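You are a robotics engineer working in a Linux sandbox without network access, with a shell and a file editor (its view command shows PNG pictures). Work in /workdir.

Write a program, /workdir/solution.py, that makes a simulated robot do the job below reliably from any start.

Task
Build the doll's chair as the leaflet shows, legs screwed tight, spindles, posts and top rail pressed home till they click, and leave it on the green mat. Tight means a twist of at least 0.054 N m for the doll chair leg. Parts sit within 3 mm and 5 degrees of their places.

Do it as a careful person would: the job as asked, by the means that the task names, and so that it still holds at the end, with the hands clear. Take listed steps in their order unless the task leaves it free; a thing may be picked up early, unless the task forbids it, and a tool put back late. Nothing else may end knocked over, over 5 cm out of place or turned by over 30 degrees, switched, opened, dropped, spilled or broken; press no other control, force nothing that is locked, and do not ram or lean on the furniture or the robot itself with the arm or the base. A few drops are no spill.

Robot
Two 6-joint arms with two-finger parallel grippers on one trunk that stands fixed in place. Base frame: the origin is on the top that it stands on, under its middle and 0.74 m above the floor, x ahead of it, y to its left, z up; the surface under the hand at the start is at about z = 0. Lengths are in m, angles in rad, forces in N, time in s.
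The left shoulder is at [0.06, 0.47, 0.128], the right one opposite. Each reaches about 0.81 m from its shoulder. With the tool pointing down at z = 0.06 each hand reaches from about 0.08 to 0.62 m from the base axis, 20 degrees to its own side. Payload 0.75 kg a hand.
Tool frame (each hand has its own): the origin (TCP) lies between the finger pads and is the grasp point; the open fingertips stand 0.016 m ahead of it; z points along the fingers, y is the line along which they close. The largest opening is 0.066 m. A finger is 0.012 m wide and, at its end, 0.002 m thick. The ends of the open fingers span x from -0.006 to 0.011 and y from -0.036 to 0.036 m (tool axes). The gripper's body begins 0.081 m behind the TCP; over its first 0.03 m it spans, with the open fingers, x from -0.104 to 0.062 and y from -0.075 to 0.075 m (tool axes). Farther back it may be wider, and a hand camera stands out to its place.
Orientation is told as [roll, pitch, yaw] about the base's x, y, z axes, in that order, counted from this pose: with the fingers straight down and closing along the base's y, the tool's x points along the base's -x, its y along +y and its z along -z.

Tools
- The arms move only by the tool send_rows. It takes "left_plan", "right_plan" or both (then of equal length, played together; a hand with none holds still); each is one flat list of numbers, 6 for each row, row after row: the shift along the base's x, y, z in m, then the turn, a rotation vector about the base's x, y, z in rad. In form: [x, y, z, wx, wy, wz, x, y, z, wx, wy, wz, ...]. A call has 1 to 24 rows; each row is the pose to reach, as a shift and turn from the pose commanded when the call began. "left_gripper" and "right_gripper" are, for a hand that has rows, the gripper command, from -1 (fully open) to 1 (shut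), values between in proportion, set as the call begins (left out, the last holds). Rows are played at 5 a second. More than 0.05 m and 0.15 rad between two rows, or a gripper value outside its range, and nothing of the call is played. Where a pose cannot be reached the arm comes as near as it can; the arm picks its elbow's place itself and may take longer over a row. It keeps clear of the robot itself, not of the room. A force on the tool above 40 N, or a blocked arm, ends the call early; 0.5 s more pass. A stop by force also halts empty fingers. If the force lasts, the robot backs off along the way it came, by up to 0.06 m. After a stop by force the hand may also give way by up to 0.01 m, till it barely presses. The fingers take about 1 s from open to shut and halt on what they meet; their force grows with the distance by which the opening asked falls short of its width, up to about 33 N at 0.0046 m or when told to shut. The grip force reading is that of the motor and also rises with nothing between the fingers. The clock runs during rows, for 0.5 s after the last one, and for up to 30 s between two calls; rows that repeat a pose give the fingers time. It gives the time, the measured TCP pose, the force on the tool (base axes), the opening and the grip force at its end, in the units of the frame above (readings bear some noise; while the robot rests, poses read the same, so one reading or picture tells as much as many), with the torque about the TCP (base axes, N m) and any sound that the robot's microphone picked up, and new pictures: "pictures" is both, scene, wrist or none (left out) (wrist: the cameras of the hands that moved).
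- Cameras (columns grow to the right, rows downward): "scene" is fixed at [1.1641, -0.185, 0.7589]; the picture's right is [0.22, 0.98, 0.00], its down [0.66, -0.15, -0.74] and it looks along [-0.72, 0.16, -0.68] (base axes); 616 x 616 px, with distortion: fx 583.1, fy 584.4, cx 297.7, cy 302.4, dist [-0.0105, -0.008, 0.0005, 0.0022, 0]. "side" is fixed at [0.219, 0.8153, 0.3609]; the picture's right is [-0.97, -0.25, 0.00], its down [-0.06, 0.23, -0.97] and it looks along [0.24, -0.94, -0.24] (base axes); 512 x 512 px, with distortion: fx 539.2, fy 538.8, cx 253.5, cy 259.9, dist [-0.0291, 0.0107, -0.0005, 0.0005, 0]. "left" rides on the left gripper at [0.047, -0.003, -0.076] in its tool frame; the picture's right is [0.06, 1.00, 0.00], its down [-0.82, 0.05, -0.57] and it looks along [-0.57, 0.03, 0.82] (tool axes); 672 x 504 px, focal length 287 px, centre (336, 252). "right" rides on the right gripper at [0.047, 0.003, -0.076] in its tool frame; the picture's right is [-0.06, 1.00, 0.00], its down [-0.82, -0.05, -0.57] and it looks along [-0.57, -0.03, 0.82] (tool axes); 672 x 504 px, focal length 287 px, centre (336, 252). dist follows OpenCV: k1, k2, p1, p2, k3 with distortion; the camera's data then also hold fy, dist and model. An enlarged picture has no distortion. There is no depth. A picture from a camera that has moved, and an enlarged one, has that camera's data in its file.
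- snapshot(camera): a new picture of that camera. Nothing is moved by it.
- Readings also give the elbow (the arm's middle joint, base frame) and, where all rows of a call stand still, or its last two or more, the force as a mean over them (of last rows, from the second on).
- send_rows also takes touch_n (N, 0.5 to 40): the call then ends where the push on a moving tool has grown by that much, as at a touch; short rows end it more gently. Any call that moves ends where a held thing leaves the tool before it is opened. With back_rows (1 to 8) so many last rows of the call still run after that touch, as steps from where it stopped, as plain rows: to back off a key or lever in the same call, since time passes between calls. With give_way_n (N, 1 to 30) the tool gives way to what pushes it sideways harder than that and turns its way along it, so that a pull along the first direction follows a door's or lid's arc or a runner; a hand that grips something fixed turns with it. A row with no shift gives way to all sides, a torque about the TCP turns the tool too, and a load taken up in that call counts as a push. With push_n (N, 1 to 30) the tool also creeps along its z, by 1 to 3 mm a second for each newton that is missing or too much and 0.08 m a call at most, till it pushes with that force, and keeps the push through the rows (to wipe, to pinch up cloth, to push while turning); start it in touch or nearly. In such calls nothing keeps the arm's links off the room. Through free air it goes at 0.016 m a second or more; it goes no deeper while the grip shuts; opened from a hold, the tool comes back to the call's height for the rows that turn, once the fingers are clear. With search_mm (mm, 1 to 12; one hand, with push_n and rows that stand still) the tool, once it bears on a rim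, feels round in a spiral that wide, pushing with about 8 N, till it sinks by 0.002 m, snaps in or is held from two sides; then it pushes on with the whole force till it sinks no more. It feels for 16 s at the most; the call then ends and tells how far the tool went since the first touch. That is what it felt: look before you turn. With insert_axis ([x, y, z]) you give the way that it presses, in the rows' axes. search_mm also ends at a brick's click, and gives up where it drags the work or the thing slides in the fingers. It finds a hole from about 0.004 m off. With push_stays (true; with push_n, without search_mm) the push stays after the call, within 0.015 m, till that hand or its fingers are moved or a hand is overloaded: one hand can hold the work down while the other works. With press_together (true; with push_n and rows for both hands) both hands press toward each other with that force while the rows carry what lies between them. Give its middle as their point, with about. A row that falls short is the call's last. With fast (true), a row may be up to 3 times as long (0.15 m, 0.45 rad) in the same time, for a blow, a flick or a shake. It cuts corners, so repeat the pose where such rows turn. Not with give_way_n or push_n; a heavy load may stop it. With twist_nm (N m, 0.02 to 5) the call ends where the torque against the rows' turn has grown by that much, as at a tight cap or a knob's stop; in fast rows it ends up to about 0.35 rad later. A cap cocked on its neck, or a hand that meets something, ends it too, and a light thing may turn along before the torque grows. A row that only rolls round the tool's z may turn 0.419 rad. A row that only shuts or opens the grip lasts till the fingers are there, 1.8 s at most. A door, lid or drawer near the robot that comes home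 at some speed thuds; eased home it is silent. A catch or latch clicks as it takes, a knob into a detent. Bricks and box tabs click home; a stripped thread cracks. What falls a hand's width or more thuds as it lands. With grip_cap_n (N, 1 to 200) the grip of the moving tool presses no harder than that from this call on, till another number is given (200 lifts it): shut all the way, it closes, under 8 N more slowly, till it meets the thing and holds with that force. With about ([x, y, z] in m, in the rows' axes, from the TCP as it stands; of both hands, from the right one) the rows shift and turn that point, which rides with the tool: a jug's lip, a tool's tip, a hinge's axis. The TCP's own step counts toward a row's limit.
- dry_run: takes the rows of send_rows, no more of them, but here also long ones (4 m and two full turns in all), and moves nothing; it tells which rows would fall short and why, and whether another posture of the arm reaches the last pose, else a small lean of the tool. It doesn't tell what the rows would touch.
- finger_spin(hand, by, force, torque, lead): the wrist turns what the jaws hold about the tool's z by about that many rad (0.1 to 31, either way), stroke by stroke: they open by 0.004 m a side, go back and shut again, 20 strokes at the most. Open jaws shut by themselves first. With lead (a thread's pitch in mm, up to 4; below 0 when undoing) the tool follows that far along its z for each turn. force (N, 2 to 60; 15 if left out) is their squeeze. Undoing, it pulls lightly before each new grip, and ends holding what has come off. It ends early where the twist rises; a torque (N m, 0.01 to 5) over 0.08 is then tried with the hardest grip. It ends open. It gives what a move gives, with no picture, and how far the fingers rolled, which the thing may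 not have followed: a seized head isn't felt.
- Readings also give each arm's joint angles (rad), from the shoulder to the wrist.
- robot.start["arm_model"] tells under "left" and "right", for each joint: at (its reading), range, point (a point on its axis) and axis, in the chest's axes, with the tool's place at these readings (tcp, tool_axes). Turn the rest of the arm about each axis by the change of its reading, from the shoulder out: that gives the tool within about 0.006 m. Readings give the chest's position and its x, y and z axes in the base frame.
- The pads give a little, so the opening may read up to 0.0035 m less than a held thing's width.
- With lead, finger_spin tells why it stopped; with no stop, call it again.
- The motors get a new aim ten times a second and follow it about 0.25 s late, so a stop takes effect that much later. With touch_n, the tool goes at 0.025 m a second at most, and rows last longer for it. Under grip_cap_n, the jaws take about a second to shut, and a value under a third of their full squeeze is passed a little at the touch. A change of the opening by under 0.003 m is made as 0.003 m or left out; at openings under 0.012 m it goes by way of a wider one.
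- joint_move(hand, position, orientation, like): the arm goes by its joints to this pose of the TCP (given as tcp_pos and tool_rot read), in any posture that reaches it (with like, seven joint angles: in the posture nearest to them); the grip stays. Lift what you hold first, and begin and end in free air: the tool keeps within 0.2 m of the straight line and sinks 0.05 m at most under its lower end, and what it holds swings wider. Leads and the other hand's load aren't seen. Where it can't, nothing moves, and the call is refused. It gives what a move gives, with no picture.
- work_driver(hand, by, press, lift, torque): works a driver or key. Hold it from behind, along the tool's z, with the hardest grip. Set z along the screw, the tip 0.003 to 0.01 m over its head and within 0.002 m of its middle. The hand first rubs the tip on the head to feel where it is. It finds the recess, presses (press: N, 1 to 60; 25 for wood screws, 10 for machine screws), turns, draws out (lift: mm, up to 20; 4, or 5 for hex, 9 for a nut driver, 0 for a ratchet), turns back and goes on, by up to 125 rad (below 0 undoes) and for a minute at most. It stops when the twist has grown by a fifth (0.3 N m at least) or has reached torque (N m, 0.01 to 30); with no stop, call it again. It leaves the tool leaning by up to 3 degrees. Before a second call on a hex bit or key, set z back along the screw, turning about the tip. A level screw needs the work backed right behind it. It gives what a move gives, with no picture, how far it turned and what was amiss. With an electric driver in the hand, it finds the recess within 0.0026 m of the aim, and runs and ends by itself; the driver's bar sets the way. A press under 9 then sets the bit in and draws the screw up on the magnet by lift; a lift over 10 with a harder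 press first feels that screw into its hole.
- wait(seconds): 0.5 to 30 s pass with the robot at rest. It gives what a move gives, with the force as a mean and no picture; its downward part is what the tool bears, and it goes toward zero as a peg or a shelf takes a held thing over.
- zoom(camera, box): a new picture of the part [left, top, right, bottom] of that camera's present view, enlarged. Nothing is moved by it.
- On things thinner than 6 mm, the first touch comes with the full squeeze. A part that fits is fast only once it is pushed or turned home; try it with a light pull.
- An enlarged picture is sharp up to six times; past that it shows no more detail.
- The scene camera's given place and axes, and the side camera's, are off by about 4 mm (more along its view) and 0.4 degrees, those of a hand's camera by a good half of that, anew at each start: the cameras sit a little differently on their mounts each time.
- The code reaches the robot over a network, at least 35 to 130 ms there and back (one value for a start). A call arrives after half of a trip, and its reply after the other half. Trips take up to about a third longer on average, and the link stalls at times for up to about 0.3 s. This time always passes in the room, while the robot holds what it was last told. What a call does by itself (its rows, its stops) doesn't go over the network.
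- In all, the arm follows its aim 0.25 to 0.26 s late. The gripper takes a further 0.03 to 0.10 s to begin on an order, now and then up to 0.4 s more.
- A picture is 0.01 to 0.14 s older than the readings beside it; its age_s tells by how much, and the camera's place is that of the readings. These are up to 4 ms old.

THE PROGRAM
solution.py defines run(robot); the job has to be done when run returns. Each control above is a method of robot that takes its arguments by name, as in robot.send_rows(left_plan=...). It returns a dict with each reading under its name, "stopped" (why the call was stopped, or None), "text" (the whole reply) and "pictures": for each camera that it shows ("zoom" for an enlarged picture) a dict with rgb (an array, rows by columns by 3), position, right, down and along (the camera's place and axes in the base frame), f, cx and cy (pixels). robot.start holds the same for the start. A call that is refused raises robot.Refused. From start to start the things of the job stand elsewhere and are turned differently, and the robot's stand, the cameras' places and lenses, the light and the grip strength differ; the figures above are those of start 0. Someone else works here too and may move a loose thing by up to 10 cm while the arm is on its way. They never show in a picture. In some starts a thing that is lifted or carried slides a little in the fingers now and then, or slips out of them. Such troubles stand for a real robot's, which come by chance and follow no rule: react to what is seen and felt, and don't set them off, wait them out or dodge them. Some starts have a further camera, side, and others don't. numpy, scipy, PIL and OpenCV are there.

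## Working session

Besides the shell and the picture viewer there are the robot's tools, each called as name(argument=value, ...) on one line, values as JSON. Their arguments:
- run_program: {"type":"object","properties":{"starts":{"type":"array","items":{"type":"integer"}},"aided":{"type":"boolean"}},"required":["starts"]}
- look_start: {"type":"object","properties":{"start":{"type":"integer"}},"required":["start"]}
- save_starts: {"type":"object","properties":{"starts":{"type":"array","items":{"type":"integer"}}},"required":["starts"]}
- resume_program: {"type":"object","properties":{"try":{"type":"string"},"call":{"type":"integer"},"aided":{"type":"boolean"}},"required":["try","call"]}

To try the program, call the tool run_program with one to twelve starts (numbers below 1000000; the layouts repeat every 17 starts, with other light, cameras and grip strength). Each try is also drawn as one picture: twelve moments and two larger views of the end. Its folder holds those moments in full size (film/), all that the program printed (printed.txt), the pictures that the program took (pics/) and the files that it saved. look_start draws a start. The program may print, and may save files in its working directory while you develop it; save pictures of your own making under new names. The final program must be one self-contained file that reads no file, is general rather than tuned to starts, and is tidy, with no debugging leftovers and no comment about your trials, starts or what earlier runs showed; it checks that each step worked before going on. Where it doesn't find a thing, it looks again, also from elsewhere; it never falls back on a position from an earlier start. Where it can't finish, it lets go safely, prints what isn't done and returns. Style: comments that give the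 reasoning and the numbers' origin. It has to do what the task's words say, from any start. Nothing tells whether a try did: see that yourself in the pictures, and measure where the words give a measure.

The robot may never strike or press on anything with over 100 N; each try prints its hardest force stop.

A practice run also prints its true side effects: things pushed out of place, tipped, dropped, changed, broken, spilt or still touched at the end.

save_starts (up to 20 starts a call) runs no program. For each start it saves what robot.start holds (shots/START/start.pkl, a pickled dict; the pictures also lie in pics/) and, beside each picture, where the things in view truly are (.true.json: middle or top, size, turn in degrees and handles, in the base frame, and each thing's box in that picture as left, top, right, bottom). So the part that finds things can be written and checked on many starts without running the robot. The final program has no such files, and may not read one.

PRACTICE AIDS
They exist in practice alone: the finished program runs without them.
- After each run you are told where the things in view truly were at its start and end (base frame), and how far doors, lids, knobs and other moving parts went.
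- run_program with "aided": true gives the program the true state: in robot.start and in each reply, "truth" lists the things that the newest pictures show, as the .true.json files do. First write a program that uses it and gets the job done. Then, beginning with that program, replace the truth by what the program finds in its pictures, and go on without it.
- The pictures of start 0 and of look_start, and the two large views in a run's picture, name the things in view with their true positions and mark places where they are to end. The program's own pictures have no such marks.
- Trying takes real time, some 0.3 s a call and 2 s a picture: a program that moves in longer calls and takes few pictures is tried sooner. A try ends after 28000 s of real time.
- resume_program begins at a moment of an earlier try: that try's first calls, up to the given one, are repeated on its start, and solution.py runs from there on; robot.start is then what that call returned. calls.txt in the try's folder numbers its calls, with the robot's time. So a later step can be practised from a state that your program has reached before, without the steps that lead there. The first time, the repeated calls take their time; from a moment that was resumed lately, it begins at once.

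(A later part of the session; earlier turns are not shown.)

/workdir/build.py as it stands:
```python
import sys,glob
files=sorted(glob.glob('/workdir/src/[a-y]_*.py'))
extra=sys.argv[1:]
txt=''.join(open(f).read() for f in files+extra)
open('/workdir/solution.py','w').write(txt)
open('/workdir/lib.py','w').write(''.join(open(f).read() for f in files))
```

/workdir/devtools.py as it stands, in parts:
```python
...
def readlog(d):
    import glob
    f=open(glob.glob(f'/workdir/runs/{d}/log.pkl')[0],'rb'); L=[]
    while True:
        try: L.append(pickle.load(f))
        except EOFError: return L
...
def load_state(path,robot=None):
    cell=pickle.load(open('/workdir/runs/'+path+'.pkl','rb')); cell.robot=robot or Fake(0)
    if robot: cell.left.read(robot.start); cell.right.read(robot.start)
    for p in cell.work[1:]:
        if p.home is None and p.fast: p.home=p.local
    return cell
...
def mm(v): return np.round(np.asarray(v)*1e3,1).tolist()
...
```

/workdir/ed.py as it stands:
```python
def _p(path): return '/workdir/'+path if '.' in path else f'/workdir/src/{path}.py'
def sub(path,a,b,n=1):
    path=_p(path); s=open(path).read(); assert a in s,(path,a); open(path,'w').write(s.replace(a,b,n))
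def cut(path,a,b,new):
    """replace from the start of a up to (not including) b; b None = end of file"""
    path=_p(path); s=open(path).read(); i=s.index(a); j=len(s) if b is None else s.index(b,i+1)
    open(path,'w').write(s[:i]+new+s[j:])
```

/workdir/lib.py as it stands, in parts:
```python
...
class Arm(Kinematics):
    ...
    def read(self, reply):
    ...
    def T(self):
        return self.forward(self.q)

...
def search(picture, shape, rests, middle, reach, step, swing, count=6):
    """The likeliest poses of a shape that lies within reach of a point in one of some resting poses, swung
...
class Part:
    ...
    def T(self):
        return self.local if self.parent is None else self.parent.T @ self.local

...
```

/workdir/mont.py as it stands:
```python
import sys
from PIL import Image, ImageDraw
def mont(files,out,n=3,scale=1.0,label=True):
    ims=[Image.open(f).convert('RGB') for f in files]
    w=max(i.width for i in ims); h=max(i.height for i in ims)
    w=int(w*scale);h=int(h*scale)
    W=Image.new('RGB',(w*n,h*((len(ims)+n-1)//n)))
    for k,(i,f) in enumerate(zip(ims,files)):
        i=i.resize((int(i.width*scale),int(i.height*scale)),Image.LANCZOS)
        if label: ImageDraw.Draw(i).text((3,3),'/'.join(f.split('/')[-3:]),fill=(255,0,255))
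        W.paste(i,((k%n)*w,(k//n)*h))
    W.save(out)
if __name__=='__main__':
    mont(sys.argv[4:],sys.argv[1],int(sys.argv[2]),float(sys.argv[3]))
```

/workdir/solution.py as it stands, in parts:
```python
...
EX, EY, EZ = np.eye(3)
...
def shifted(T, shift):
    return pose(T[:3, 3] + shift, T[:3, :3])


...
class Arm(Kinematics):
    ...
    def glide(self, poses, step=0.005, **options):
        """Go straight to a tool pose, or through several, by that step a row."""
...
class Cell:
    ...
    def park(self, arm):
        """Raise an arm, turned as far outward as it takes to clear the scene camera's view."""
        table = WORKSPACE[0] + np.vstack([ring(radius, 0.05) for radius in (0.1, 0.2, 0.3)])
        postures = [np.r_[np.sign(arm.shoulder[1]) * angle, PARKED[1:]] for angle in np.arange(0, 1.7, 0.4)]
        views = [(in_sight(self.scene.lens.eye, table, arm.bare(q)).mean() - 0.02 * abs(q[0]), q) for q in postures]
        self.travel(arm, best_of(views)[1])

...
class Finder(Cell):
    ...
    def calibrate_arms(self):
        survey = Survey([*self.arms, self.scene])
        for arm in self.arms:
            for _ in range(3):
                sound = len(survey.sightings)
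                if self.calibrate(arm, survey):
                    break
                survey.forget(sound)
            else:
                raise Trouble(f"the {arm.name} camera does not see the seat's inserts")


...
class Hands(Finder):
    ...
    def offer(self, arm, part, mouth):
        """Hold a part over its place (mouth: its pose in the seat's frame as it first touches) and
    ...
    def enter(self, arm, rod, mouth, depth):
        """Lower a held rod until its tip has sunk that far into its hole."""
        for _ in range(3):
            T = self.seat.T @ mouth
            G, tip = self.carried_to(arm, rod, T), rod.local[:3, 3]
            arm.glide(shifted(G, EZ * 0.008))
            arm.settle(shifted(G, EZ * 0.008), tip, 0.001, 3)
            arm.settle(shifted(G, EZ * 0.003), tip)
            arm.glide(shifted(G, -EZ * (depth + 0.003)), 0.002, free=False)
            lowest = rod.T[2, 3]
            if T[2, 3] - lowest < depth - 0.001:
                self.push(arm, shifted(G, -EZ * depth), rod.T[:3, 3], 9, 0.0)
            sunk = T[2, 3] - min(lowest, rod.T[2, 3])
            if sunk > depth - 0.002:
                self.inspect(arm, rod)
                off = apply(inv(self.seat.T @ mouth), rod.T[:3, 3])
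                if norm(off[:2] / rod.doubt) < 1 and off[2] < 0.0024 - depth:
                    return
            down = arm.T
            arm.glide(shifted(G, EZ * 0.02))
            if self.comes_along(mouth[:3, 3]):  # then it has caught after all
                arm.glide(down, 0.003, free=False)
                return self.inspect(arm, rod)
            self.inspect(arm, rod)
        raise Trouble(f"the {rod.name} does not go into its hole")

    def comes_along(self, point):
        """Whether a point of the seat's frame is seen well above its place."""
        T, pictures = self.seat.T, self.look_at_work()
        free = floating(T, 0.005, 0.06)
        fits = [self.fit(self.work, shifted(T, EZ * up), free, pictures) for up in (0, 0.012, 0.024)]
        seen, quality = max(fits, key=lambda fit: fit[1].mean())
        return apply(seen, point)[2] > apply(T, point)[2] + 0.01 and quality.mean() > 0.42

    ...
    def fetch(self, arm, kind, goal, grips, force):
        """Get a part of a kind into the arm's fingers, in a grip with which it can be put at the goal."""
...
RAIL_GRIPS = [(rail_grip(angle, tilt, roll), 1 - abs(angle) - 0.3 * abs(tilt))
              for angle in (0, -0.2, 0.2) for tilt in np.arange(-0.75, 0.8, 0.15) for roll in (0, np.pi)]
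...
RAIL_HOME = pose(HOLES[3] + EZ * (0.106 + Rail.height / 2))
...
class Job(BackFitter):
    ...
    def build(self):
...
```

run_program(starts=[124,125,126,127,128,129,130,131,132,133,134,135])

```text
start 124: the program ran to its end; ended at 1661 s after 1179 calls; force stops 0; side effects: none; picture: runs/052_start124/film.png
truly, at the start (base frame, m): green mat top [0.387, -0.087, 0.005], turned 32.0 degrees; doll chair seat middle [0.387, -0.087, 0.016], turned 32.0 degrees; doll chair leg middle [0.719, -0.229, 0.074], turned 131.0 degrees; doll chair leg middle [0.66, -0.161, 0.074], turned 131.0 degrees; doll chair leg middle [0.662, -0.278, 0.074], turned 131.0 degrees; doll chair leg middle [0.603, -0.21, 0.074], turned 131.0 degrees; corner post middle [0.237, 0.078, 0.069], turned 133.0 degrees; thin spindle middle [0.313, 0.128, 0.069], turned 133.0 degrees; thin spindle middle [0.279, 0.165, 0.069], turned 133.0 degrees; thin spindle middle [0.196, 0.122, 0.069], turned 133.0 degrees; thin spindle middle [0.245, 0.201, 0.069], turned 133.0 degrees; thin spindle middle [0.211, 0.238, 0.069], turned 133.0 degrees; corner post middle [0.155, 0.165, 0.069], turned 133.0 degrees; top rail middle [0.579, -0.316, 0.021], turned 108.0 degrees; leaflet middle [0.166, -0.22, 0.133], turned 135.0 degrees; green mat middle [0.387, -0.087, 0.003], turned 32.0 degrees
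truly, at the end (base frame, m): green mat top [0.384, -0.085, 0.005], turned 32.0 degrees; doll chair seat middle [0.372, -0.064, 0.141], turned 31.0 degrees; doll chair leg middle [0.396, -0.003, 0.071], turned -111.0 degrees; doll chair leg middle [0.447, -0.075, 0.071], turned 33.0 degrees; doll chair leg middle [0.348, -0.135, 0.071], turned 32.0 degrees; doll chair leg middle [0.307, -0.057, 0.071], turned -33.0 degrees; corner post middle [0.408, 0.0, 0.205], turned 163.0 degrees; thin spindle middle [0.362, -0.008, 0.205], turned 131.0 degrees; thin spindle middle [0.343, -0.017, 0.205], turned 131.0 degrees; thin spindle middle [0.384, -0.002, 0.205], turned 152.0 degrees; thin spindle middle [0.312, -0.046, 0.205], turned 131.0 degrees; thin spindle middle [0.327, -0.029, 0.205], turned 131.0 degrees; corner post middle [0.299, -0.066, 0.205], turned -109.0 degrees; top rail middle [0.35, -0.027, 0.273], turned 31.0 degrees; leg tray middle [0.593, -0.263, 0.008], turned 131.0 degrees; leaflet middle [0.166, -0.22, 0.133], turned 135.0 degrees
The chair is built and stands on the mat.

start 125: the program ran to its end; ended at 2067 s after 1428 calls; force stops 0; side effects: none; picture: runs/052_start125/film.png
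truly, at the start (base frame, m): green mat top [0.444, -0.053, 0.005], turned 147.0 degrees; doll chair seat middle [0.444, -0.053, 0.016], turned 147.0 degrees; doll chair leg middle [0.73, -0.24, 0.074], turned 132.0 degrees; doll chair leg middle [0.67, -0.173, 0.074], turned 132.0 degrees; doll chair leg middle [0.674, -0.29, 0.074], turned 132.0 degrees; doll chair leg middle [0.614, -0.223, 0.074], turned 132.0 degrees; corner post middle [0.247, 0.076, 0.069], turned 134.0 degrees; thin spindle middle [0.322, 0.128, 0.069], turned 134.0 degrees; thin spindle middle [0.287, 0.164, 0.069], turned 134.0 degrees; thin spindle middle [0.205, 0.119, 0.069], turned 134.0 degrees; thin spindle middle [0.252, 0.199, 0.069], turned 134.0 degrees; thin spindle middle [0.217, 0.235, 0.069], turned 134.0 degrees; corner post middle [0.163, 0.162, 0.069], turned 134.0 degrees; top rail middle [0.578, -0.316, 0.021], turned 132.0 degrees; leaflet middle [0.19, -0.293, 0.133], turned 148.0 degrees; spindle tray middle [0.219, 0.133, 0.008], turned 134.0 degrees
truly, at the end (base frame, m): green mat top [0.441, -0.055, 0.005], turned 147.0 degrees; doll chair seat middle [0.416, -0.034, 0.141], turned 33.0 degrees; doll chair leg middle [0.439, 0.028, 0.071], turned -129.0 degrees; doll chair leg middle [0.351, -0.028, 0.071], turned -51.0 degrees; doll chair leg middle [0.393, -0.106, 0.071], turned 33.0 degrees; doll chair leg middle [0.491, -0.043, 0.071], turned 54.0 degrees; corner post middle [0.451, 0.031, 0.205], turned 163.0 degrees; thin spindle middle [0.387, 0.012, 0.205], turned 140.0 degrees; thin spindle middle [0.356, -0.017, 0.205], turned 142.0 degrees; thin spindle middle [0.427, 0.028, 0.205], turned -177.0 degrees; thin spindle middle [0.406, 0.022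, 0.205], turned 142.0 degrees; thin spindle middle [0.37, -0.001, 0.205], turned 148.0 degrees; corner post middle [0.343, -0.038, 0.205], turned -86.0 degrees; top rail middle [0.393, 0.002, 0.273], turned 32.0 degrees; leaflet middle [0.19, -0.293, 0.133], turned 148.0 degrees; leg tray middle [0.603, -0.275, 0.008], turned 132.0 degrees
While fitting the top rail: the rail is not where it was
While fitting the top rail: the right arm stopped in row 7 (right hand): the held thing left the tool; the commanded pose is now the measured one
While fitting the top rail: the rail does not go into its hole
While fitting the top rail: the rail does not go into its hole
The chair is built and stands on the mat.

start 126: the program ran to its end; ended at 1807 s after 1238 calls; force stops 0; side effects: none; picture: runs/052_start126/film.png
truly, at the start (base frame, m): green mat top [0.409, -0.084, 0.005], turned 131.0 degrees; doll chair seat middle [0.409, -0.084, 0.016], turned 131.0 degrees; doll chair leg middle [0.751, -0.271, 0.074], turned 121.0 degrees; doll chair leg middle [0.704, -0.194, 0.074], turned 121.0 degrees; doll chair leg middle [0.687, -0.31, 0.074], turned 121.0 degrees; doll chair leg middle [0.64, -0.233, 0.074], turned 121.0 degrees; corner post middle [0.255, 0.076, 0.069], turned 138.0 degrees; thin spindle middle [0.326, 0.133, 0.069], turned 138.0 degrees; thin spindle middle [0.289, 0.167, 0.069], turned 138.0 degrees; thin spindle middle [0.21, 0.116, 0.069], turned 138.0 degrees; thin spindle middle [0.252, 0.2, 0.069], turned 138.0 degrees; thin spindle middle [0.214, 0.233, 0.069], turned 138.0 degrees; corner post middle [0.166, 0.156, 0.069], turned 138.0 degrees; top rail middle [0.576, -0.322, 0.021], turned 106.0 degrees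; spindle tray middle [0.224, 0.131, 0.008], turned 138.0 degrees; leaflet middle [0.153, -0.264, 0.133], turned 145.0 degrees
truly, at the end (base frame, m): green mat top [0.407, -0.085, 0.005], turned 131.0 degrees; doll chair seat middle [0.393, -0.065, 0.141], turned 31.0 degrees; doll chair leg middle [0.468, -0.076, 0.071], turned 30.0 degrees; doll chair leg middle [0.417, -0.004, 0.071], turned -107.0 degrees; doll chair leg middle [0.328, -0.058, 0.071], turned -24.0 degrees; doll chair leg middle [0.368, -0.136, 0.071], turned 31.0 degrees; corner post middle [0.32, -0.067, 0.206], turned -131.0 degrees; thin spindle middle [0.384, -0.009, 0.205], turned 141.0 degrees; thin spindle middle [0.365, -0.018, 0.205], turned 131.0 degrees; thin spindle middle [0.405, -0.003, 0.205], turned 162.0 degrees; thin spindle middle [0.333, -0.047, 0.205], turned 142.0 degrees; thin spindle middle [0.348, -0.031, 0.205], turned 159.0 degrees; corner post middle [0.429, -0.001, 0.205], turned 173.0 degrees; top rail middle [0.371, -0.028, 0.273], turned 31.0 degrees; leg tray middle [0.62, -0.288, 0.008], turned 121.0 degrees; leaflet middle [0.153, -0.264, 0.133], turned 145.0 degrees
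The chair is built and stands on the mat.

start 127: the program ran to its end; ended at 1866 s after 1330 calls; force stops 0; side effects: none; picture: runs/052_start127/film.png
truly, at the start (base frame, m): green mat top [0.462, -0.083, 0.005], turned -46.0 degrees; doll chair seat middle [0.462, -0.083, 0.016], turned -46.0 degrees; doll chair leg middle [0.756, -0.259, 0.074], turned 143.0 degrees; doll chair leg middle [0.684, -0.204, 0.074], turned 143.0 degrees; doll chair leg middle [0.711, -0.318, 0.074], turned 143.0 degrees; doll chair leg middle [0.639, -0.264, 0.074], turned 143.0 degrees; corner post middle [0.23, 0.086, 0.069], turned 129.0 degrees; thin spindle middle [0.309, 0.131, 0.069], turned 129.0 degrees; thin spindle middle [0.278, 0.17, 0.069], turned 129.0 degrees; thin spindle middle [0.192, 0.133, 0.069], turned 129.0 degrees; thin spindle middle [0.247, 0.209, 0.069], turned 129.0 degrees; thin spindle middle [0.216, 0.248, 0.069], turned 129.0 degrees; corner post middle [0.155, 0.18, 0.069], turned 129.0 degrees; top rail middle [0.621, -0.362, 0.021], turned 143.0 degrees; leaflet middle [0.179, -0.283, 0.133], turned 143.0 degrees; spindle tray middle [0.208, 0.146, 0.008], turned 129.0 degrees
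truly, at the end (base frame, m): green mat top [0.46, -0.082, 0.005], turned -46.0 degrees; doll chair seat middle [0.444, -0.063, 0.141], turned 37.0 degrees; doll chair leg middle [0.519, -0.067, 0.071], turned 23.0 degrees; doll chair leg middle [0.426, -0.136, 0.071], turned -2.0 degrees; doll chair leg middle [0.378, -0.063, 0.071], turned -43.0 degrees; doll chair leg middle [0.461, 0.0, 0.071], turned -130.0 degrees; corner post middle [0.473, 0.004, 0.205], turned 156.0 degrees; thin spindle middle [0.395, -0.034, 0.205], turned 139.0 degrees; thin spindle middle [0.382, -0.051, 0.205], turned 139.0 degrees; thin spindle middle [0.449, -0.001, 0.205], turned 167.0 degrees; thin spindle middle [0.411, -0.019, 0.205], turned 140.0 degrees; thin spindle middle [0.429, -0.008, 0.205], turned 138.0 degrees; corner post middle [0.371, -0.073, 0.205], turned -94.0 degrees; top rail middle [0.418, -0.029, 0.273], turned 36.0 degrees; leaflet middle [0.179, -0.283, 0.133], turned 143.0 degrees; leg tray middle [0.636, -0.309, 0.008], turned 143.0 degrees
The chair is built and stands on the mat.

start 128: the program ran to its end; ended at 2090 s after 1375 calls; force stops 0; side effects: none; picture: runs/052_start128/film.png
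truly, at the start (base frame, m): green mat top [0.458, -0.073, 0.005], turned 42.0 degrees; doll chair seat middle [0.458, -0.073, 0.016], turned 42.0 degrees; doll chair leg middle [0.725, -0.231, 0.074], turned 148.0 degrees; doll chair leg middle [0.648, -0.184, 0.074], turned 148.0 degrees; doll chair leg middle [0.686, -0.295, 0.074], turned 148.0 degrees; doll chair leg middle [0.609, -0.248, 0.074], turned 148.0 degrees; corner post middle [0.23, 0.093, 0.069], turned 123.0 degrees; thin spindle middle [0.314, 0.129, 0.069], turned 123.0 degrees; thin spindle middle [0.287, 0.171, 0.069], turned 123.0 degrees; thin spindle middle [0.198, 0.144, 0.069], turned 123.0 degrees; thin spindle middle [0.26, 0.214, 0.069], turned 123.0 degrees; thin spindle middle [0.233, 0.256, 0.069], turned 123.0 degrees; corner post middle [0.165, 0.195, 0.069], turned 123.0 degrees; top rail middle [0.601, -0.348, 0.021], turned 148.0 degrees; leaflet middle [0.184, -0.263, 0.133], turned 138.0 degrees; spindle tray middle [0.215, 0.155, 0.008], turned 123.0 degrees
truly, at the end (base frame, m): green mat top [0.452, -0.074, 0.005], turned 42.0 degrees; doll chair seat middle [0.436, -0.053, 0.141], turned 36.0 degrees; doll chair leg middle [0.455, 0.01, 0.071], turned 175.0 degrees; doll chair leg middle [0.512, -0.057, 0.071], turned 32.0 degrees; doll chair leg middle [0.418, -0.126, 0.071], turned 6.0 degrees; doll chair leg middle [0.371, -0.051, 0.071], turned 123.0 degrees; corner post middle [0.467, 0.014, 0.205], turned 154.0 degrees; thin spindle middle [0.375, -0.04, 0.205], turned 138.0 degrees; thin spindle middle [0.422, 0.002, 0.205], turned 126.0 degrees; thin spindle middle [0.443, 0.01, 0.205], turned 165.0 degrees; thin spindle middle [0.404, -0.008, 0.205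], turned 127.0 degrees; thin spindle middle [0.388, -0.022, 0.206], turned 125.0 degrees; corner post middle [0.363, -0.061, 0.205], turned -105.0 degrees; top rail middle [0.411, -0.018, 0.273], turned 36.0 degrees; leaflet middle [0.184, -0.263, 0.133], turned 138.0 degrees; leg tray middle [0.607, -0.291, 0.008], turned 149.0 degrees
The chair is built and stands on the mat.

start 129: the program ran to its end; ended at 1741 s after 1230 calls; force stops 0; side effects: none; picture: runs/052_start129/film.png
truly, at the start (base frame, m): green mat top [0.485, -0.085, 0.005], turned -157.0 degrees; doll chair seat middle [0.485, -0.085, 0.016], turned -157.0 degrees; doll chair leg middle [0.776, -0.278, 0.074], turned 145.0 degrees; doll chair leg middle [0.703, -0.227, 0.074], turned 145.0 degrees; doll chair leg middle [0.734, -0.34, 0.074], turned 145.0 degrees; doll chair leg middle [0.66, -0.288, 0.074], turned 145.0 degrees; corner post middle [0.293, 0.046, 0.069], turned 135.0 degrees; thin spindle middle [0.368, 0.099, 0.069], turned 135.0 degrees; thin spindle middle [0.332, 0.134, 0.069], turned 135.0 degrees; thin spindle middle [0.251, 0.088, 0.069], turned 135.0 degrees; thin spindle middle [0.297, 0.17, 0.069], turned 135.0 degrees; thin spindle middle [0.262, 0.205, 0.069], turned 135.0 degrees; corner post middle [0.209, 0.131, 0.069], turned 135.0 degrees; top rail middle [0.632, -0.381, 0.021], turned 122.0 degrees; leaflet middle [0.228, -0.293, 0.133], turned 137.0 degrees; spindle tray middle [0.265, 0.103, 0.008], turned 135.0 degrees
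truly, at the end (base frame, m): green mat top [0.483, -0.086, 0.005], turned -157.0 degrees; doll chair seat middle [0.474, -0.067, 0.141], turned 45.0 degrees; doll chair leg middle [0.467, -0.141, 0.071], turned 75.0 degrees; doll chair leg middle [0.409, -0.075, 0.071], turned -55.0 degrees; doll chair leg middle [0.483, -0.002, 0.071], turned 42.0 degrees; doll chair leg middle [0.549, -0.06, 0.071], turned 45.0 degrees; corner post middle [0.494, 0.004, 0.205], turned 175.0 degrees; thin spindle middle [0.471, -0.004, 0.205], turned 154.0 degrees; thin spindle middle [0.435, -0.027, 0.205], turned 154.0 degrees; thin spindle middle [0.452, -0.014, 0.205], turned 146.0 degrees; thin spindle middle [0.422, -0.044, 0.205], turned 140.0 degrees; thin spindle middle [0.411, -0.063, 0.205], turned 158.0 degrees; corner post middle [0.403, -0.086, 0.205], turned -95.0 degrees; top rail middle [0.444, -0.036, 0.273], turned 44.0 degrees; leaflet middle [0.228, -0.293, 0.133], turned 137.0 degrees; leg tray middle [0.66, -0.33, 0.008], turned 145.0 degrees
The chair is built and stands on the mat.

start 130: the simulator could not run this start; take another

start 131: the program ran to its end; ended at 1729 s after 1166 calls; force stops 0; side effects: none; picture: runs/052_start131/film.png
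truly, at the start (base frame, m): green mat top [0.445, -0.085, 0.005], turned 39.0 degrees; doll chair seat middle [0.445, -0.085, 0.016], turned 39.0 degrees; doll chair leg middle [0.769, -0.245, 0.074], turned 142.0 degrees; doll chair leg middle [0.698, -0.19, 0.074], turned 142.0 degrees; doll chair leg middle [0.723, -0.304, 0.074], turned 142.0 degrees; doll chair leg middle [0.652, -0.249, 0.074], turned 142.0 degrees; corner post middle [0.238, 0.067, 0.069], turned 134.0 degrees; thin spindle middle [0.313, 0.119, 0.069], turned 134.0 degrees; thin spindle middle [0.278, 0.155, 0.069], turned 134.0 degrees; thin spindle middle [0.196, 0.11, 0.069], turned 134.0 degrees; thin spindle middle [0.243, 0.191, 0.069], turned 134.0 degrees; thin spindle middle [0.208, 0.227, 0.069], turned 134.0 degrees; corner post middle [0.154, 0.153, 0.069], turned 134.0 degrees; top rail middle [0.617, -0.371, 0.021], turned 142.0 degrees; leaflet middle [0.262, -0.337, 0.133], turned 136.0 degrees; spindle tray middle [0.21, 0.124, 0.008], turned 134.0 degrees
truly, at the end (base frame, m): green mat top [0.442, -0.084, 0.005], turned 39.0 degrees; doll chair seat middle [0.427, -0.064, 0.141], turned 35.0 degrees; doll chair leg middle [0.446, -0.002, 0.071], turned 176.0 degrees; doll chair leg middle [0.502, -0.07, 0.071], turned 32.0 degrees; doll chair leg middle [0.408, -0.137, 0.071], turned 5.0 degrees; doll chair leg middle [0.361, -0.062, 0.071], turned -16.0 degrees; corner post middle [0.458, 0.002, 0.205], turned 164.0 degrees; thin spindle middle [0.395, -0.02, 0.205], turned 145.0 degrees; thin spindle middle [0.366, -0.051, 0.205], turned 144.0 degrees; thin spindle middle [0.434, -0.002, 0.205], turned 167.0 degrees; thin spindle middle [0.414, -0.009, 0.205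], turned 145.0 degrees; thin spindle middle [0.379, -0.033, 0.205], turned 144.0 degrees; corner post middle [0.354, -0.072, 0.205], turned -83.0 degrees; top rail middle [0.402, -0.029, 0.273], turned 35.0 degrees; leaflet middle [0.262, -0.337, 0.133], turned 136.0 degrees; leg tray middle [0.649, -0.295, 0.008], turned 142.0 degrees
The chair is built and stands on the mat.

start 132: the simulator could not run this start; take another

start 133: the program ran to its end; ended at 1581 s after 1126 calls; force stops 0; side effects: none; picture: runs/052_start133/film.png
truly, at the start (base frame, m): green mat top [0.424, -0.069, 0.005], turned 136.0 degrees; doll chair seat middle [0.424, -0.069, 0.016], turned 136.0 degrees; doll chair leg middle [0.71, -0.213, 0.074], turned 144.0 degrees; doll chair leg middle [0.637, -0.161, 0.074], turned 144.0 degrees; doll chair leg middle [0.666, -0.274, 0.074], turned 144.0 degrees; doll chair leg middle [0.593, -0.221, 0.074], turned 144.0 degrees; corner post middle [0.254, 0.081, 0.069], turned 132.0 degrees; thin spindle middle [0.331, 0.131, 0.069], turned 132.0 degrees; thin spindle middle [0.297, 0.168, 0.069], turned 132.0 degrees; thin spindle middle [0.214, 0.125, 0.069], turned 132.0 degrees; thin spindle middle [0.263, 0.204, 0.069], turned 132.0 degrees; thin spindle middle [0.229, 0.241, 0.069], turned 132.0 degrees; corner post middle [0.173, 0.169, 0.069], turned 132.0 degrees; top rail middle [0.583, -0.309, 0.021], turned -25.0 degrees; spindle tray middle [0.229, 0.139, 0.008], turned 132.0 degrees; leaflet middle [0.152, -0.264, 0.133], turned 144.0 degrees
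truly, at the end (base frame, m): doll chair seat middle [0.408, -0.052, 0.141], turned 35.0 degrees; doll chair leg middle [0.483, -0.058, 0.071], turned 52.0 degrees; doll chair leg middle [0.428, 0.011, 0.071], turned -122.0 degrees; doll chair leg middle [0.343, -0.049, 0.071], turned -65.0 degrees; doll chair leg middle [0.389, -0.125, 0.071], turned 34.0 degrees; corner post middle [0.44, 0.014, 0.205], turned 165.0 degrees; thin spindle middle [0.377, -0.007, 0.205], turned 126.0 degrees; thin spindle middle [0.347, -0.038, 0.205], turned 126.0 degrees; thin spindle middle [0.416, 0.01, 0.205], turned 155.0 degrees; thin spindle middle [0.395, 0.003, 0.205], turned 137.0 degrees; thin spindle middle [0.361, -0.021, 0.205], turned 135.0 degrees; corner post middle [0.335, -0.059, 0.205], turned -106.0 degrees; top rail middle [0.383, -0.017, 0.273], turned 35.0 degrees; leaflet middle [0.152, -0.264, 0.133], turned 144.0 degrees; leg tray middle [0.624, -0.256, 0.008], turned 144.0 degrees
The chair is built and stands on the mat.

start 134: the simulator could not run this start; take another

start 135: the program ran to its end; ended at 1699 s after 1178 calls; force stops 0; side effects: none; picture: runs/052_start135/film.png
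truly, at the start (base frame, m): green mat top [0.439, -0.072, 0.005], turned 35.0 degrees; doll chair seat middle [0.439, -0.072, 0.016], turned 35.0 degrees; doll chair leg middle [0.737, -0.239, 0.074], turned 141.0 degrees; doll chair leg middle [0.667, -0.182, 0.074], turned 141.0 degrees; doll chair leg middle [0.69, -0.297, 0.074], turned 141.0 degrees; doll chair leg middle [0.62, -0.24, 0.074], turned 141.0 degrees; corner post middle [0.233, 0.07, 0.069], turned 132.0 degrees; thin spindle middle [0.309, 0.119, 0.069], turned 132.0 degrees; thin spindle middle [0.276, 0.156, 0.069], turned 132.0 degrees; thin spindle middle [0.192, 0.114, 0.069], turned 132.0 degrees; thin spindle middle [0.242, 0.193, 0.069], turned 132.0 degrees; thin spindle middle [0.208, 0.23, 0.069], turned 132.0 degrees; corner post middle [0.152, 0.158, 0.069], turned 132.0 degrees; top rail middle [0.599, -0.338, 0.021], turned 141.0 degrees; leaflet middle [0.29, -0.344, 0.133], turned 130.0 degrees; spindle tray middle [0.207, 0.128, 0.008], turned 132.0 degrees
truly, at the end (base frame, m): green mat top [0.437, -0.073, 0.005], turned 35.0 degrees; doll chair seat middle [0.422, -0.053, 0.141], turned 27.0 degrees; doll chair leg middle [0.45, 0.006, 0.071], turned -171.0 degrees; doll chair leg middle [0.496, -0.069, 0.071], turned 8.0 degrees; doll chair leg middle [0.393, -0.122, 0.071], turned -16.0 degrees; doll chair leg middle [0.358, -0.041, 0.071], turned -59.0 degrees; corner post middle [0.463, 0.009, 0.205], turned 158.0 degrees; thin spindle middle [0.397, -0.004, 0.205], turned 137.0 degrees; thin spindle middle [0.379, -0.016, 0.205], turned 137.0 degrees; thin spindle middle [0.438, 0.008, 0.205], turned 162.0 degrees; thin spindle middle [0.364, -0.031, 0.205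], turned 138.0 degrees; thin spindle middle [0.417, 0.004, 0.205], turned 137.0 degrees; corner post middle [0.349, -0.05, 0.205], turned -102.0 degrees; top rail middle [0.402, -0.014, 0.273], turned 28.0 degrees; leaflet middle [0.29, -0.344, 0.133], turned 130.0 degrees; leg tray middle [0.616, -0.287, 0.008], turned 142.0 degrees
The chair is built and stands on the mat.
```

```bash
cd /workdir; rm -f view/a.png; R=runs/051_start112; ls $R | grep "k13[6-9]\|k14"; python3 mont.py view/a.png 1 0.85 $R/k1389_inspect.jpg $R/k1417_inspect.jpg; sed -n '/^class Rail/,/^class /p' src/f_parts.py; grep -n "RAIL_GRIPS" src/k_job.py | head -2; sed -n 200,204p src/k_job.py
```

```text
k1362_inspect.jpg
k1386_work.jpg
k1389_inspect.jpg
k1404_work.jpg
k1407_inspect.jpg
k1417_inspect.jpg
k1436_work.jpg
class Rail(Piece):
    """Frame: origin half way up at the top of its arc, which bulges toward y."""
    name, width, height, girth, doubt = "rail", 0.017, 0.03, 0.0082, (0.012, 0.005)
    rest, reversal = pose(EZ * height / 2), pose(axes=rot(EY * np.pi))
    slides = [pose(on_arc(angle), rot(-EZ * angle)) for angle in (-0.12, -0.06, 0.06, 0.12)]
    shape = [rail_piece(a, a + ARC_ANGLE / 4) for a in np.arange(-4, 4) * ARC_ANGLE / 4]
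    beads = np.array([np.r_[on_arc(a) + EZ * z, 0.009]
                      for a in np.linspace(-ARC_ANGLE, ARC_ANGLE, 15) for z in (-0.007, 0.007)])

    @property
    def rests(self):
        others = resting(np.vstack([corners for corners, _ in self.shape]), self.beads[:, :3].mean(0))
        return [self.rest] + [rest for rest in others if rest[2, 2] < 0.9]

    def across(self, grip):
        return self.height if abs(grip[2, 1]) > 0.7 else self.width


def rectangle(x, y, z):
    return np.array([(x, y, z), (-x, y, z), (-x, -y, z), (x, -y, z)])


class Tray(Part):
202:RAIL_GRIPS = [(rail_grip(angle, tilt, roll), 1 - abs(angle) - 0.3 * abs(tilt))
335:        rail = self.fetch(arm, Rail, self.seat.T @ RAIL_HOME, RAIL_GRIPS, 200)
# ---------------------------------------------------------------- the back

RAIL_GRIPS = [(rail_grip(angle, tilt, roll), 1 - abs(angle) - 0.3 * abs(tilt))
              for angle in (0, -0.2, 0.2) for tilt in np.arange(-0.75, 0.8, 0.15) for roll in (0, np.pi)]
UPRIGHT_GRIPS = [(rod_grip(0.104, tilt, 0.005), 0.9 + 0.07 * tilt) for tilt in (1.45, 1.3, 1.15, 1.0)]
```

View /workdir/view/a.png

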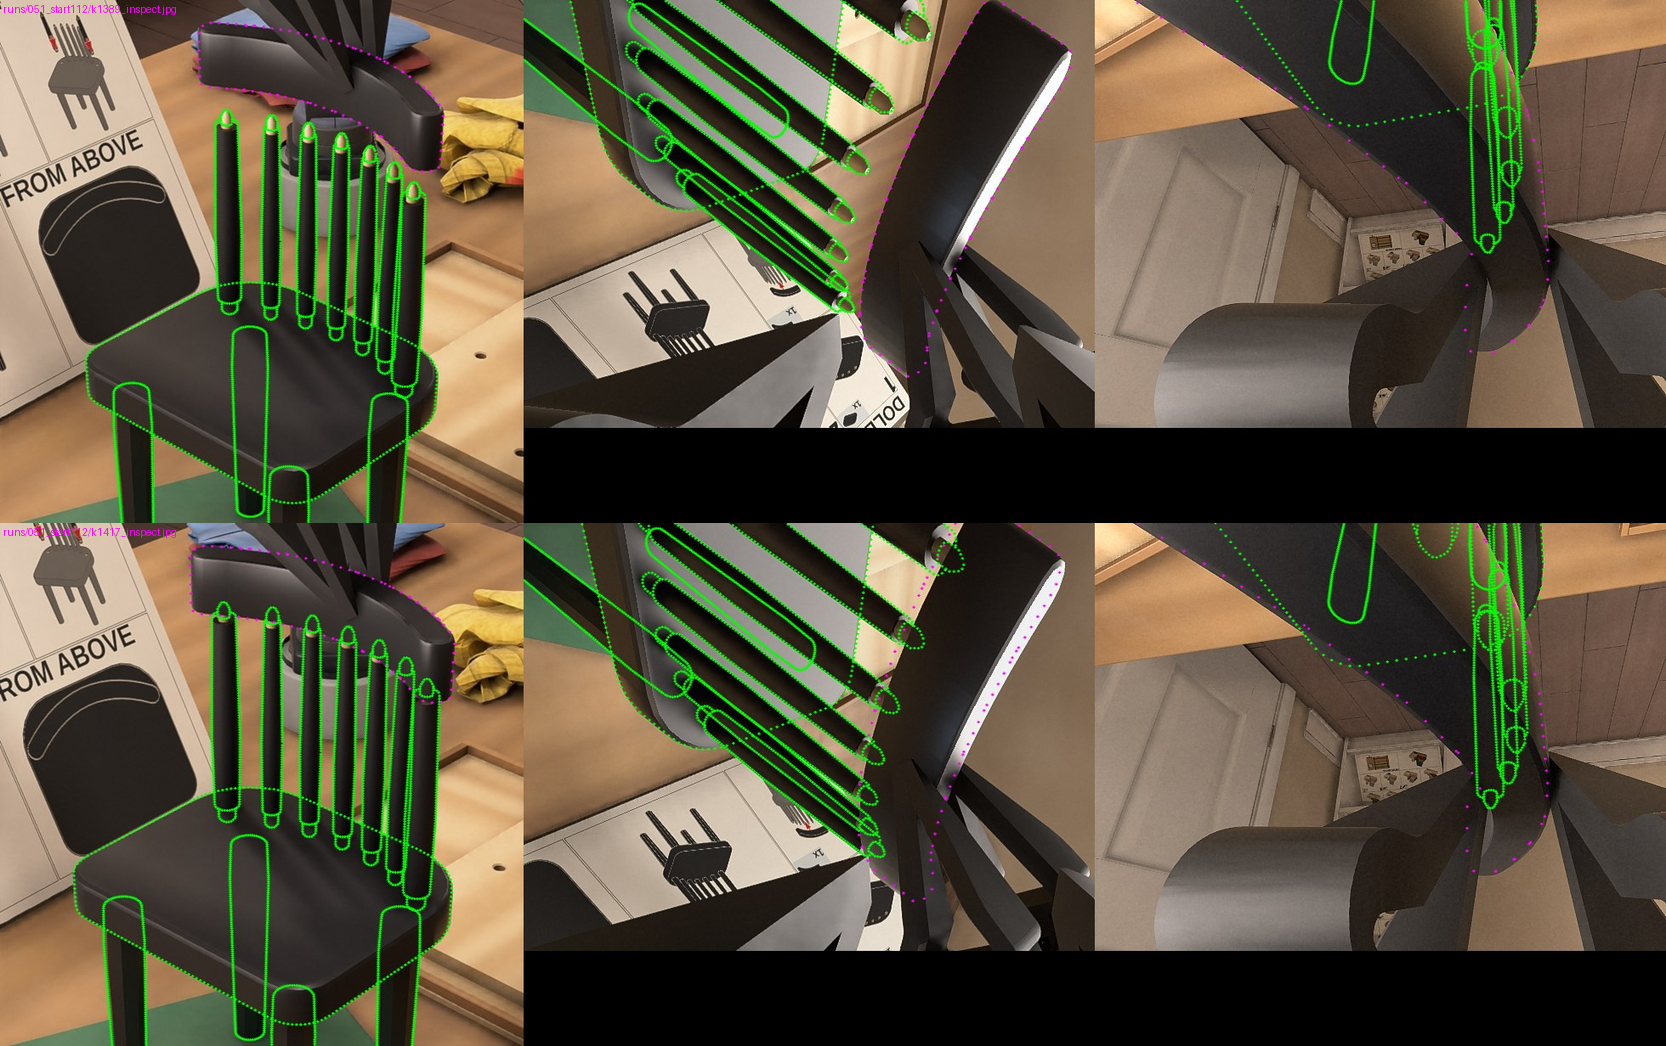

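```bash
cd /workdir; python3 - <<'E'
import glob,re,numpy as np
np.set_printoptions(legacy='1.25',suppress=True,linewidth=200)
for d in sorted(glob.glob('runs/04[36]_start*')+glob.glob('runs/051_start*')):
    try: L=open(d+'/notes.txt').read().split('\n')
    except: continue
    backs=[];on=False;res=[];B=None;held=None
    for l in L:
        if 'fitting the top rail' in l: on=True
        if not on: continue
        m=re.search(r'back \w+ \S+ \[(.*?)\]',l)
        if m: backs.append([float(x) for x in m.group(1).split(',')])
        if '] held ' in l and B is None: held=re.search(r'held \[(.*?)\]',l).group(1).split(',')[5]
        if '] enter ' in l:
            if B is None: B=np.array(backs[-7:])
            res.append(l.split('enter ')[1].split()[0])
    if B is not None: print(d[5:],'sunk',res,'mean',B.mean(0).round(1),'max',np.hypot(*B.T).max().round(1),'max about mid',np.hypot(*(B-(B.max(0)+B.min(0))/2).T).max().round(1),'yaw in hand',held)
E
```

```text
043_start42 sunk ['-0.1', '5.5'] mean [0.1 0.2] max 1.1 max about mid 0.8 yaw in hand  41.0
043_start44 sunk ['5.1'] mean [0.1 0.2] max 0.9 max about mid 0.8 yaw in hand  70.8
043_start46 sunk ['6.9'] mean [ 0.1 -0.2] max 0.8 max about mid 0.5 yaw in hand  49.7
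043_start48 sunk ['4.4'] mean [ 0.  -0.1] max 1.1 max about mid 0.7 yaw in hand  69.9
043_start49 sunk ['5.3'] mean [0.1 0.1] max 1.3 max about mid 1.0 yaw in hand  43.4
043_start50 sunk ['5.5'] mean [-0.2 -0.1] max 1.2 max about mid 1.2 yaw in hand  58.2
043_start51 sunk ['5.4'] mean [ 0.1 -0.2] max 1.0 max about mid 0.8 yaw in hand  47.3
043_start52 sunk ['7.1'] mean [0.  0.2] max 1.0 max about mid 0.6 yaw in hand  70.0
046_start86 sunk ['6.3'] mean [0.1 0.1] max 0.4 max about mid 0.2 yaw in hand  70.2
046_start88 sunk ['5.9'] mean [-0.5 -0.2] max 1.2 max about mid 1.0 yaw in hand  98.2
046_start90 sunk ['4.4'] mean [0. 0.] max 1.2 max about mid 1.0 yaw in hand  48.3
046_start91 sunk ['6.9'] mean [0.1 0.1] max 0.8 max about mid 0.7 yaw in hand  54.5
046_start92 sunk ['4.1'] mean [0.  0.2] max 1.1 max about mid 0.8 yaw in hand  59.0
046_start93 sunk ['6.9'] mean [ 0.1 -0.1] max 1.4 max about mid 1.1 yaw in hand  73.6
046_start94 sunk ['7.1'] mean [ 0.1 -0. ] max 0.5 max about mid 0.5 yaw in hand  99.9
046_start95 sunk ['4.9'] mean [0.2 0.1] max 0.9 max about mid 0.7 yaw in hand  62.9
046_start96 sunk ['6.2'] mean [-0.1 -0.2] max 0.8 max about mid 0.6 yaw in hand  68.5
046_start97 sunk ['6.5'] mean [-0. -0.] max 0.5 max about mid 0.4 yaw in hand  15.9
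046_start98 sunk ['4.6'] mean [-0.1  0. ] max 0.6 max about mid 0.5 yaw in hand  15.1
051_start112 sunk ['1.9', '2.2', '3.6'] mean [-0.1  0. ] max 0.8 max about mid 0.7 yaw in hand  52.1
051_start114 sunk ['4.8'] mean [0.  0.2] max 1.2 max about mid 0.7 yaw in hand  34.4
051_start115 sunk ['4.1'] mean [-0.1  0. ] max 0.7 max about mid 0.6 yaw in hand  48.1
051_start116 sunk ['6.4'] mean [-0.4  0.1] max 1.4 max about mid 1.0 yaw in hand  60.2
051_start118 sunk ['4.6'] mean [0.5 0.2] max 1.1 max about mid 0.7 yaw in hand  109.2
051_start119 sunk ['4.0'] mean [-0.4  0. ] max 0.9 max about mid 0.5 yaw in hand  74.7
051_start120 sunk ['6.7'] mean [-0.1 -0. ] max 0.8 max about mid 0.8 yaw in hand  57.7
051_start122 sunk ['7.1'] mean [0.1 0.1] max 1.2 max about mid 0.9 yaw in hand  99.9
```

```bash
cd /workdir; awk '$1>="[1360" && $1<="[1417" && length($1)==5' runs/051_start112/notes.txt | grep "push\|above\|enter" | cut -c1-130; python3 - <<'E'
import sys; sys.path.insert(0,'/workdir')
from devtools import *
L=readlog('051_start112'); c=load_state('051_start112/s1431')
for n in list(range(1363,1386))+list(range(1408,1415)):
    name,k,r,_=L[n]
    if name!='send_rows' or 'right_plan' not in k: continue
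    p=np.reshape(k['right_plan'],(-1,6)); c.right.read(r)
    print(n,len(p),mm(p[-1]),'|',mm(c.right.T[:3,3]),r['right_contact_force'],c.right.q.round(3))
print(c.right.low.round(2),c.right.high.round(2))
E
```

```text
[1377 2059s] above [-0.1, -0.4, 2.8]
[1379 2061s] push 3 [0.7, 1.7, -3.1, 1.3, 1.1, -4.3] [-1.8 -2.2 -5.7]
[1380 2062s] push 6 [1.1, 2.2, -4.2, 0.0, 1.3, -4.9] [3.4 5.1 3.3]
[1381 2063s] push 9 [1.8, 2.8, -4.1, 4.8, -4.5, 4.8] [-7.5 -8.7 -5.9]
[1383 2065s] enter 1.9 [0.2, 1.3, 2.0]
[1395 2075s] above [-0.0, -0.4, 3.8]
[1397 2078s] push 3 [0.3, 0.6, -2.1, -4.9, 0.4, -2.2] [4.6 5.4 1.8]
[1398 2078s] push 6 [2.0, 2.5, -0.9, 7.1, -7.8, -0.6] [-4.1 -4.6 -4.9]
[1399 2079s] push 9 [1.5, 2.0, -1.4, 5.2, -4.1, -0.1] [-0.3 -0.9  0.7]
[1401 2081s] enter 2.2 [-0.3, -0.6, 1.9]
[1410 2088s] above [-0.2, 0.1, 3.7]
[1412 2091s] push 3 [1.1, 0.8, 1.9, 6.5, -3.8, -2.3] [ 1.3  1.4 -2. ]
[1414 2093s] enter 3.6 [-0.9, -0.6, -3.6]
[1417 2093s] entered [-0.2, -0.7, -3.1]
1363 6 [-5.3, -3.7, 2.2, 45.4, -24.5, -52.5] | [438.1, -21.8, 311.4] [4.8, 5.6, -0.6] [ 0.891  0.468  0.739 -0.062  1.293  0.181]
1364 3 [-2.9, -2.1, -7.8, -16.5, 13.8, -0.4] | [434.9, -24.4, 305.5] [8.7, 12.7, 5.3] [ 0.893  0.449  0.785 -0.065  1.28   0.185]
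1365 3 [0.6, 1.2, 1.0, 7.8, -3.4, 0.8] | [435.0, -23.9, 308.2] [8.1, 9.5, 5.2] [ 0.894  0.45   0.777 -0.065  1.282  0.186]
1366 3 [4.4, 5.6, -24.7, -37.3, 29.1, -1.6] | [436.1, -21.9, 295.7] [-7.4, -10.5, -7.7] [ 0.893  0.469  0.778 -0.062  1.288  0.186]
1367 3 [-4.0, -4.9, 16.4, 30.1, -24.7, -1.2] | [436.3, -21.6, 296.0] [6.8, 7.6, 2.0] [ 0.894  0.458  0.799 -0.065  1.266  0.189]
1368 3 [-1.5, -2.0, 2.9, 3.0, -2.5, -0.5] | [433.3, -25.3, 299.2] [0.0, 0.4, -4.2] [ 0.895  0.434  0.829 -0.068  1.256  0.192]
1369 3 [5.5, 4.6, -15.4, -18.8, 15.3, -1.9] | [434.3, -23.4, 300.9] [2.7, 2.8, 2.7] [ 0.895  0.433  0.831 -0.067  1.241  0.193]
1370 3 [2.0, 1.9, -0.1, 0.5, -0.6, -0.3] | [435.9, -22.0, 299.0] [-4.7, -6.0, -3.8] [ 0.895  0.45   0.806 -0.066  1.258  0.191]
1371 3 [-0.4, -0.6, -0.5, -4.7, 1.7, -1.2] | [437.0, -22.9, 299.7] [1.6, 1.9, 3.3] [ 0.896  0.452  0.802 -0.078  1.26   0.199]
1372 3 [-0.7, -0.3, -0.6, -2.2, 4.4, 3.1] | [435.0, -22.6, 295.1] [-6.2, -7.7, -6.1] [ 0.896  0.452  0.812 -0.068  1.263  0.193]
1373 3 [-3.5, -4.9, 22.6, 34.6, -27.2, 0.9] | [434.8, -22.7, 306.4] [-0.7, -0.4, -4.1] [ 0.895  0.451  0.781 -0.064  1.277  0.194]
1374 3 [-0.1, -0.7, -3.3, -5.3, 2.0, 0.8] | [435.6, -23.6, 304.5] [9.4, 13.6, 7.1] [ 0.893  0.445  0.799 -0.064  1.263  0.191]
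1375 3 [2.8, 6.0, -24.5, -35.2, 27.0, 3.0] | [435.0, -23.2, 297.0] [0.3, 1.2, 3.3] [ 0.896  0.443  0.823 -0.07   1.252  0.194]
1376 3 [1.1, -0.9, -2.8, -5.6, 5.4, -1.7] | [435.6, -23.5, 292.6] [-4.9, -4.9, -3.3] [ 0.893  0.451  0.821 -0.066  1.26   0.191]
1377 3 [-5.1, -4.0, 26.0, 37.4, -30.7, 2.7] | [435.3, -23.4, 299.4] [2.7, 4.7, -0.8] [ 0.893  0.449  0.805 -0.063  1.266  0.184]
1378 6 [0.4, 0.7, -7.8, 7.3, -4.4, -3.4] | [435.7, -22.8, 294.7] [9.8, 11.6, 6.4] [ 0.893  0.432  0.853 -0.065  1.222  0.188]
1379 1 [-0.3, -0.0, -2.7, -11.6, 10.5, 0.4] | [434.7, -24.7, 294.7] [-1.8, -2.2, -5.7] [ 0.893  0.429  0.854 -0.065  1.232  0.188]
1380 1 [0.2, 1.0, -5.7, -10.9, 11.4, -2.2] | [434.3, -25.2, 295.8] [3.4, 5.1, 3.3] [ 0.892  0.427  0.856 -0.064  1.232  0.187]
1381 1 [0.4, 1.3, -5.7, -11.8, 11.6, -2.6] | [433.6, -25.9, 295.7] [-7.5, -8.7, -5.9] [ 0.895  0.43   0.847 -0.069  1.246  0.197]
1382 3 [-0.5, -2.4, 17.1, 34.2, -33.7, 4.9] | [434.9, -22.6, 297.8] [4.5, 7.0, 1.6] [ 0.896  0.433  0.842 -0.068  1.231  0.195]
1383 1 [2.5, 3.1, -4.7, -3.6, 2.9, 0.0] | [435.4, -22.0, 298.7] [0.3, 0.2, -0.2] [ 0.895  0.433  0.84  -0.067  1.226  0.193]
1384 6 [1.9, 0.7, 6.0, -31.4, 22.7, 2.1] | [435.6, -22.5, 312.2] [-8.3, -10.2, -9.1] [ 0.895  0.491  0.686 -0.066  1.35   0.189]
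1408 5 [-4.3, -4.7, 4.9, 21.9, -16.9, 1.9] | [434.4, -23.2, 307.1] [5.8, 8.9, 1.7] [ 0.898  0.449  0.782 -0.073  1.278  0.182]
1409 3 [-0.3, -0.4, -2.0, -4.1, 4.0, -0.5] | [433.8, -23.4, 305.1] [7.9, 11.4, 3.8] [ 0.898  0.446  0.793 -0.073  1.273  0.183]
1410 3 [0.5, 0.4, -4.6, 0.7, 0.4, -1.5] | [433.7, -23.6, 300.7] [7.5, 7.1, 2.3] [ 0.898  0.442  0.813 -0.072  1.262  0.184]
1411 6 [0.1, -0.1, -12.1, -1.4, 2.1, -2.6] | [433.7, -23.3, 293.5] [9.1, 10.6, 5.7] [ 0.898  0.426  0.866 -0.073  1.22   0.188]
1412 1 [-0.3, -0.0, -2.7, -11.6, 10.5, 0.4] | [432.7, -24.5, 290.1] [1.3, 1.4, -2.0] [ 0.899  0.425  0.875 -0.074  1.223  0.189]
1413 3 [0.2, -0.1, 5.7, 11.4, -10.6, 0.1] | [433.1, -23.9, 292.2] [8.3, 10.4, 4.9] [ 0.898  0.426  0.868 -0.074  1.224  0.188]
1414 1 [2.1, 2.6, -7.0, -8.2, 6.5, 0.0] | [432.9, -24.2, 293.4] [-5.2, -5.9, -5.9] [ 0.899  0.424  0.868 -0.075  1.224  0.19 ]
[-2.99 -1.76  0.42 -2.99  0.2  -2.99] [2.99 1.16 3.05 2.99 2.14 2.99]
```

```bash
cd /workdir; cat > /tmp/p.py <<'E'
from ed import *
sub('j_skills','''        for _ in range(3):
            T = self.seat.T @ mouth
''','''        for most in (9, 15, 15):  # gently at first, though a far-stretched arm's friction can take up 9 N
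            T = self.seat.T @ mouth
''')
sub('j_skills','rod.T[:3, 3], 9, 0.0)','rod.T[:3, 3], most, 0.0)')
E
PYTHONPATH=. python3 /tmp/p.py; diff -r src old/src_ctx13a; python3 build.py
cat > e7.py <<'E'
import sys; sys.path.insert(0,'/workdir')
from devtools import *
@guarded
def run(robot):
    c=load_state('051_start112/s1295',robot)
    arm,mouth=c.right,shifted(RAIL_HOME,EZ*.009)
    c.park(c.left)
    rail=c.fetch(arm,Rail,c.seat.T@RAIL_HOME,RAIL_GRIPS,200)
    for i in range(8):
        c.note('== round',i)
        c.offer(arm,rail,mouth)
        try: c.enter(arm,rail,mouth,.005); print(i,'in',c.true(rail)[2:],arm.q.round(2))
        except Trouble as t: print(i,t)
        arm.glide(shifted(arm.T,EZ*.03))
        if c.comes_along(mouth[:3,3]): return print('chair came along')
    c.build()
E
cp e7.py solution.py
```

```text
diff -r src/j_skills.py old/src_ctx13a/j_skills.py
234c234
<         for most in (9, 15, 15):  # gently at first, though a far-stretched arm's friction can take up 9 N
---
>         for _ in range(3):
244c244
<                 self.push(arm, shifted(G, -EZ * depth), rod.T[:3, 3], most, 0.0)
---
>                 self.push(arm, shifted(G, -EZ * depth), rod.T[:3, 3], 9, 0.0)
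```

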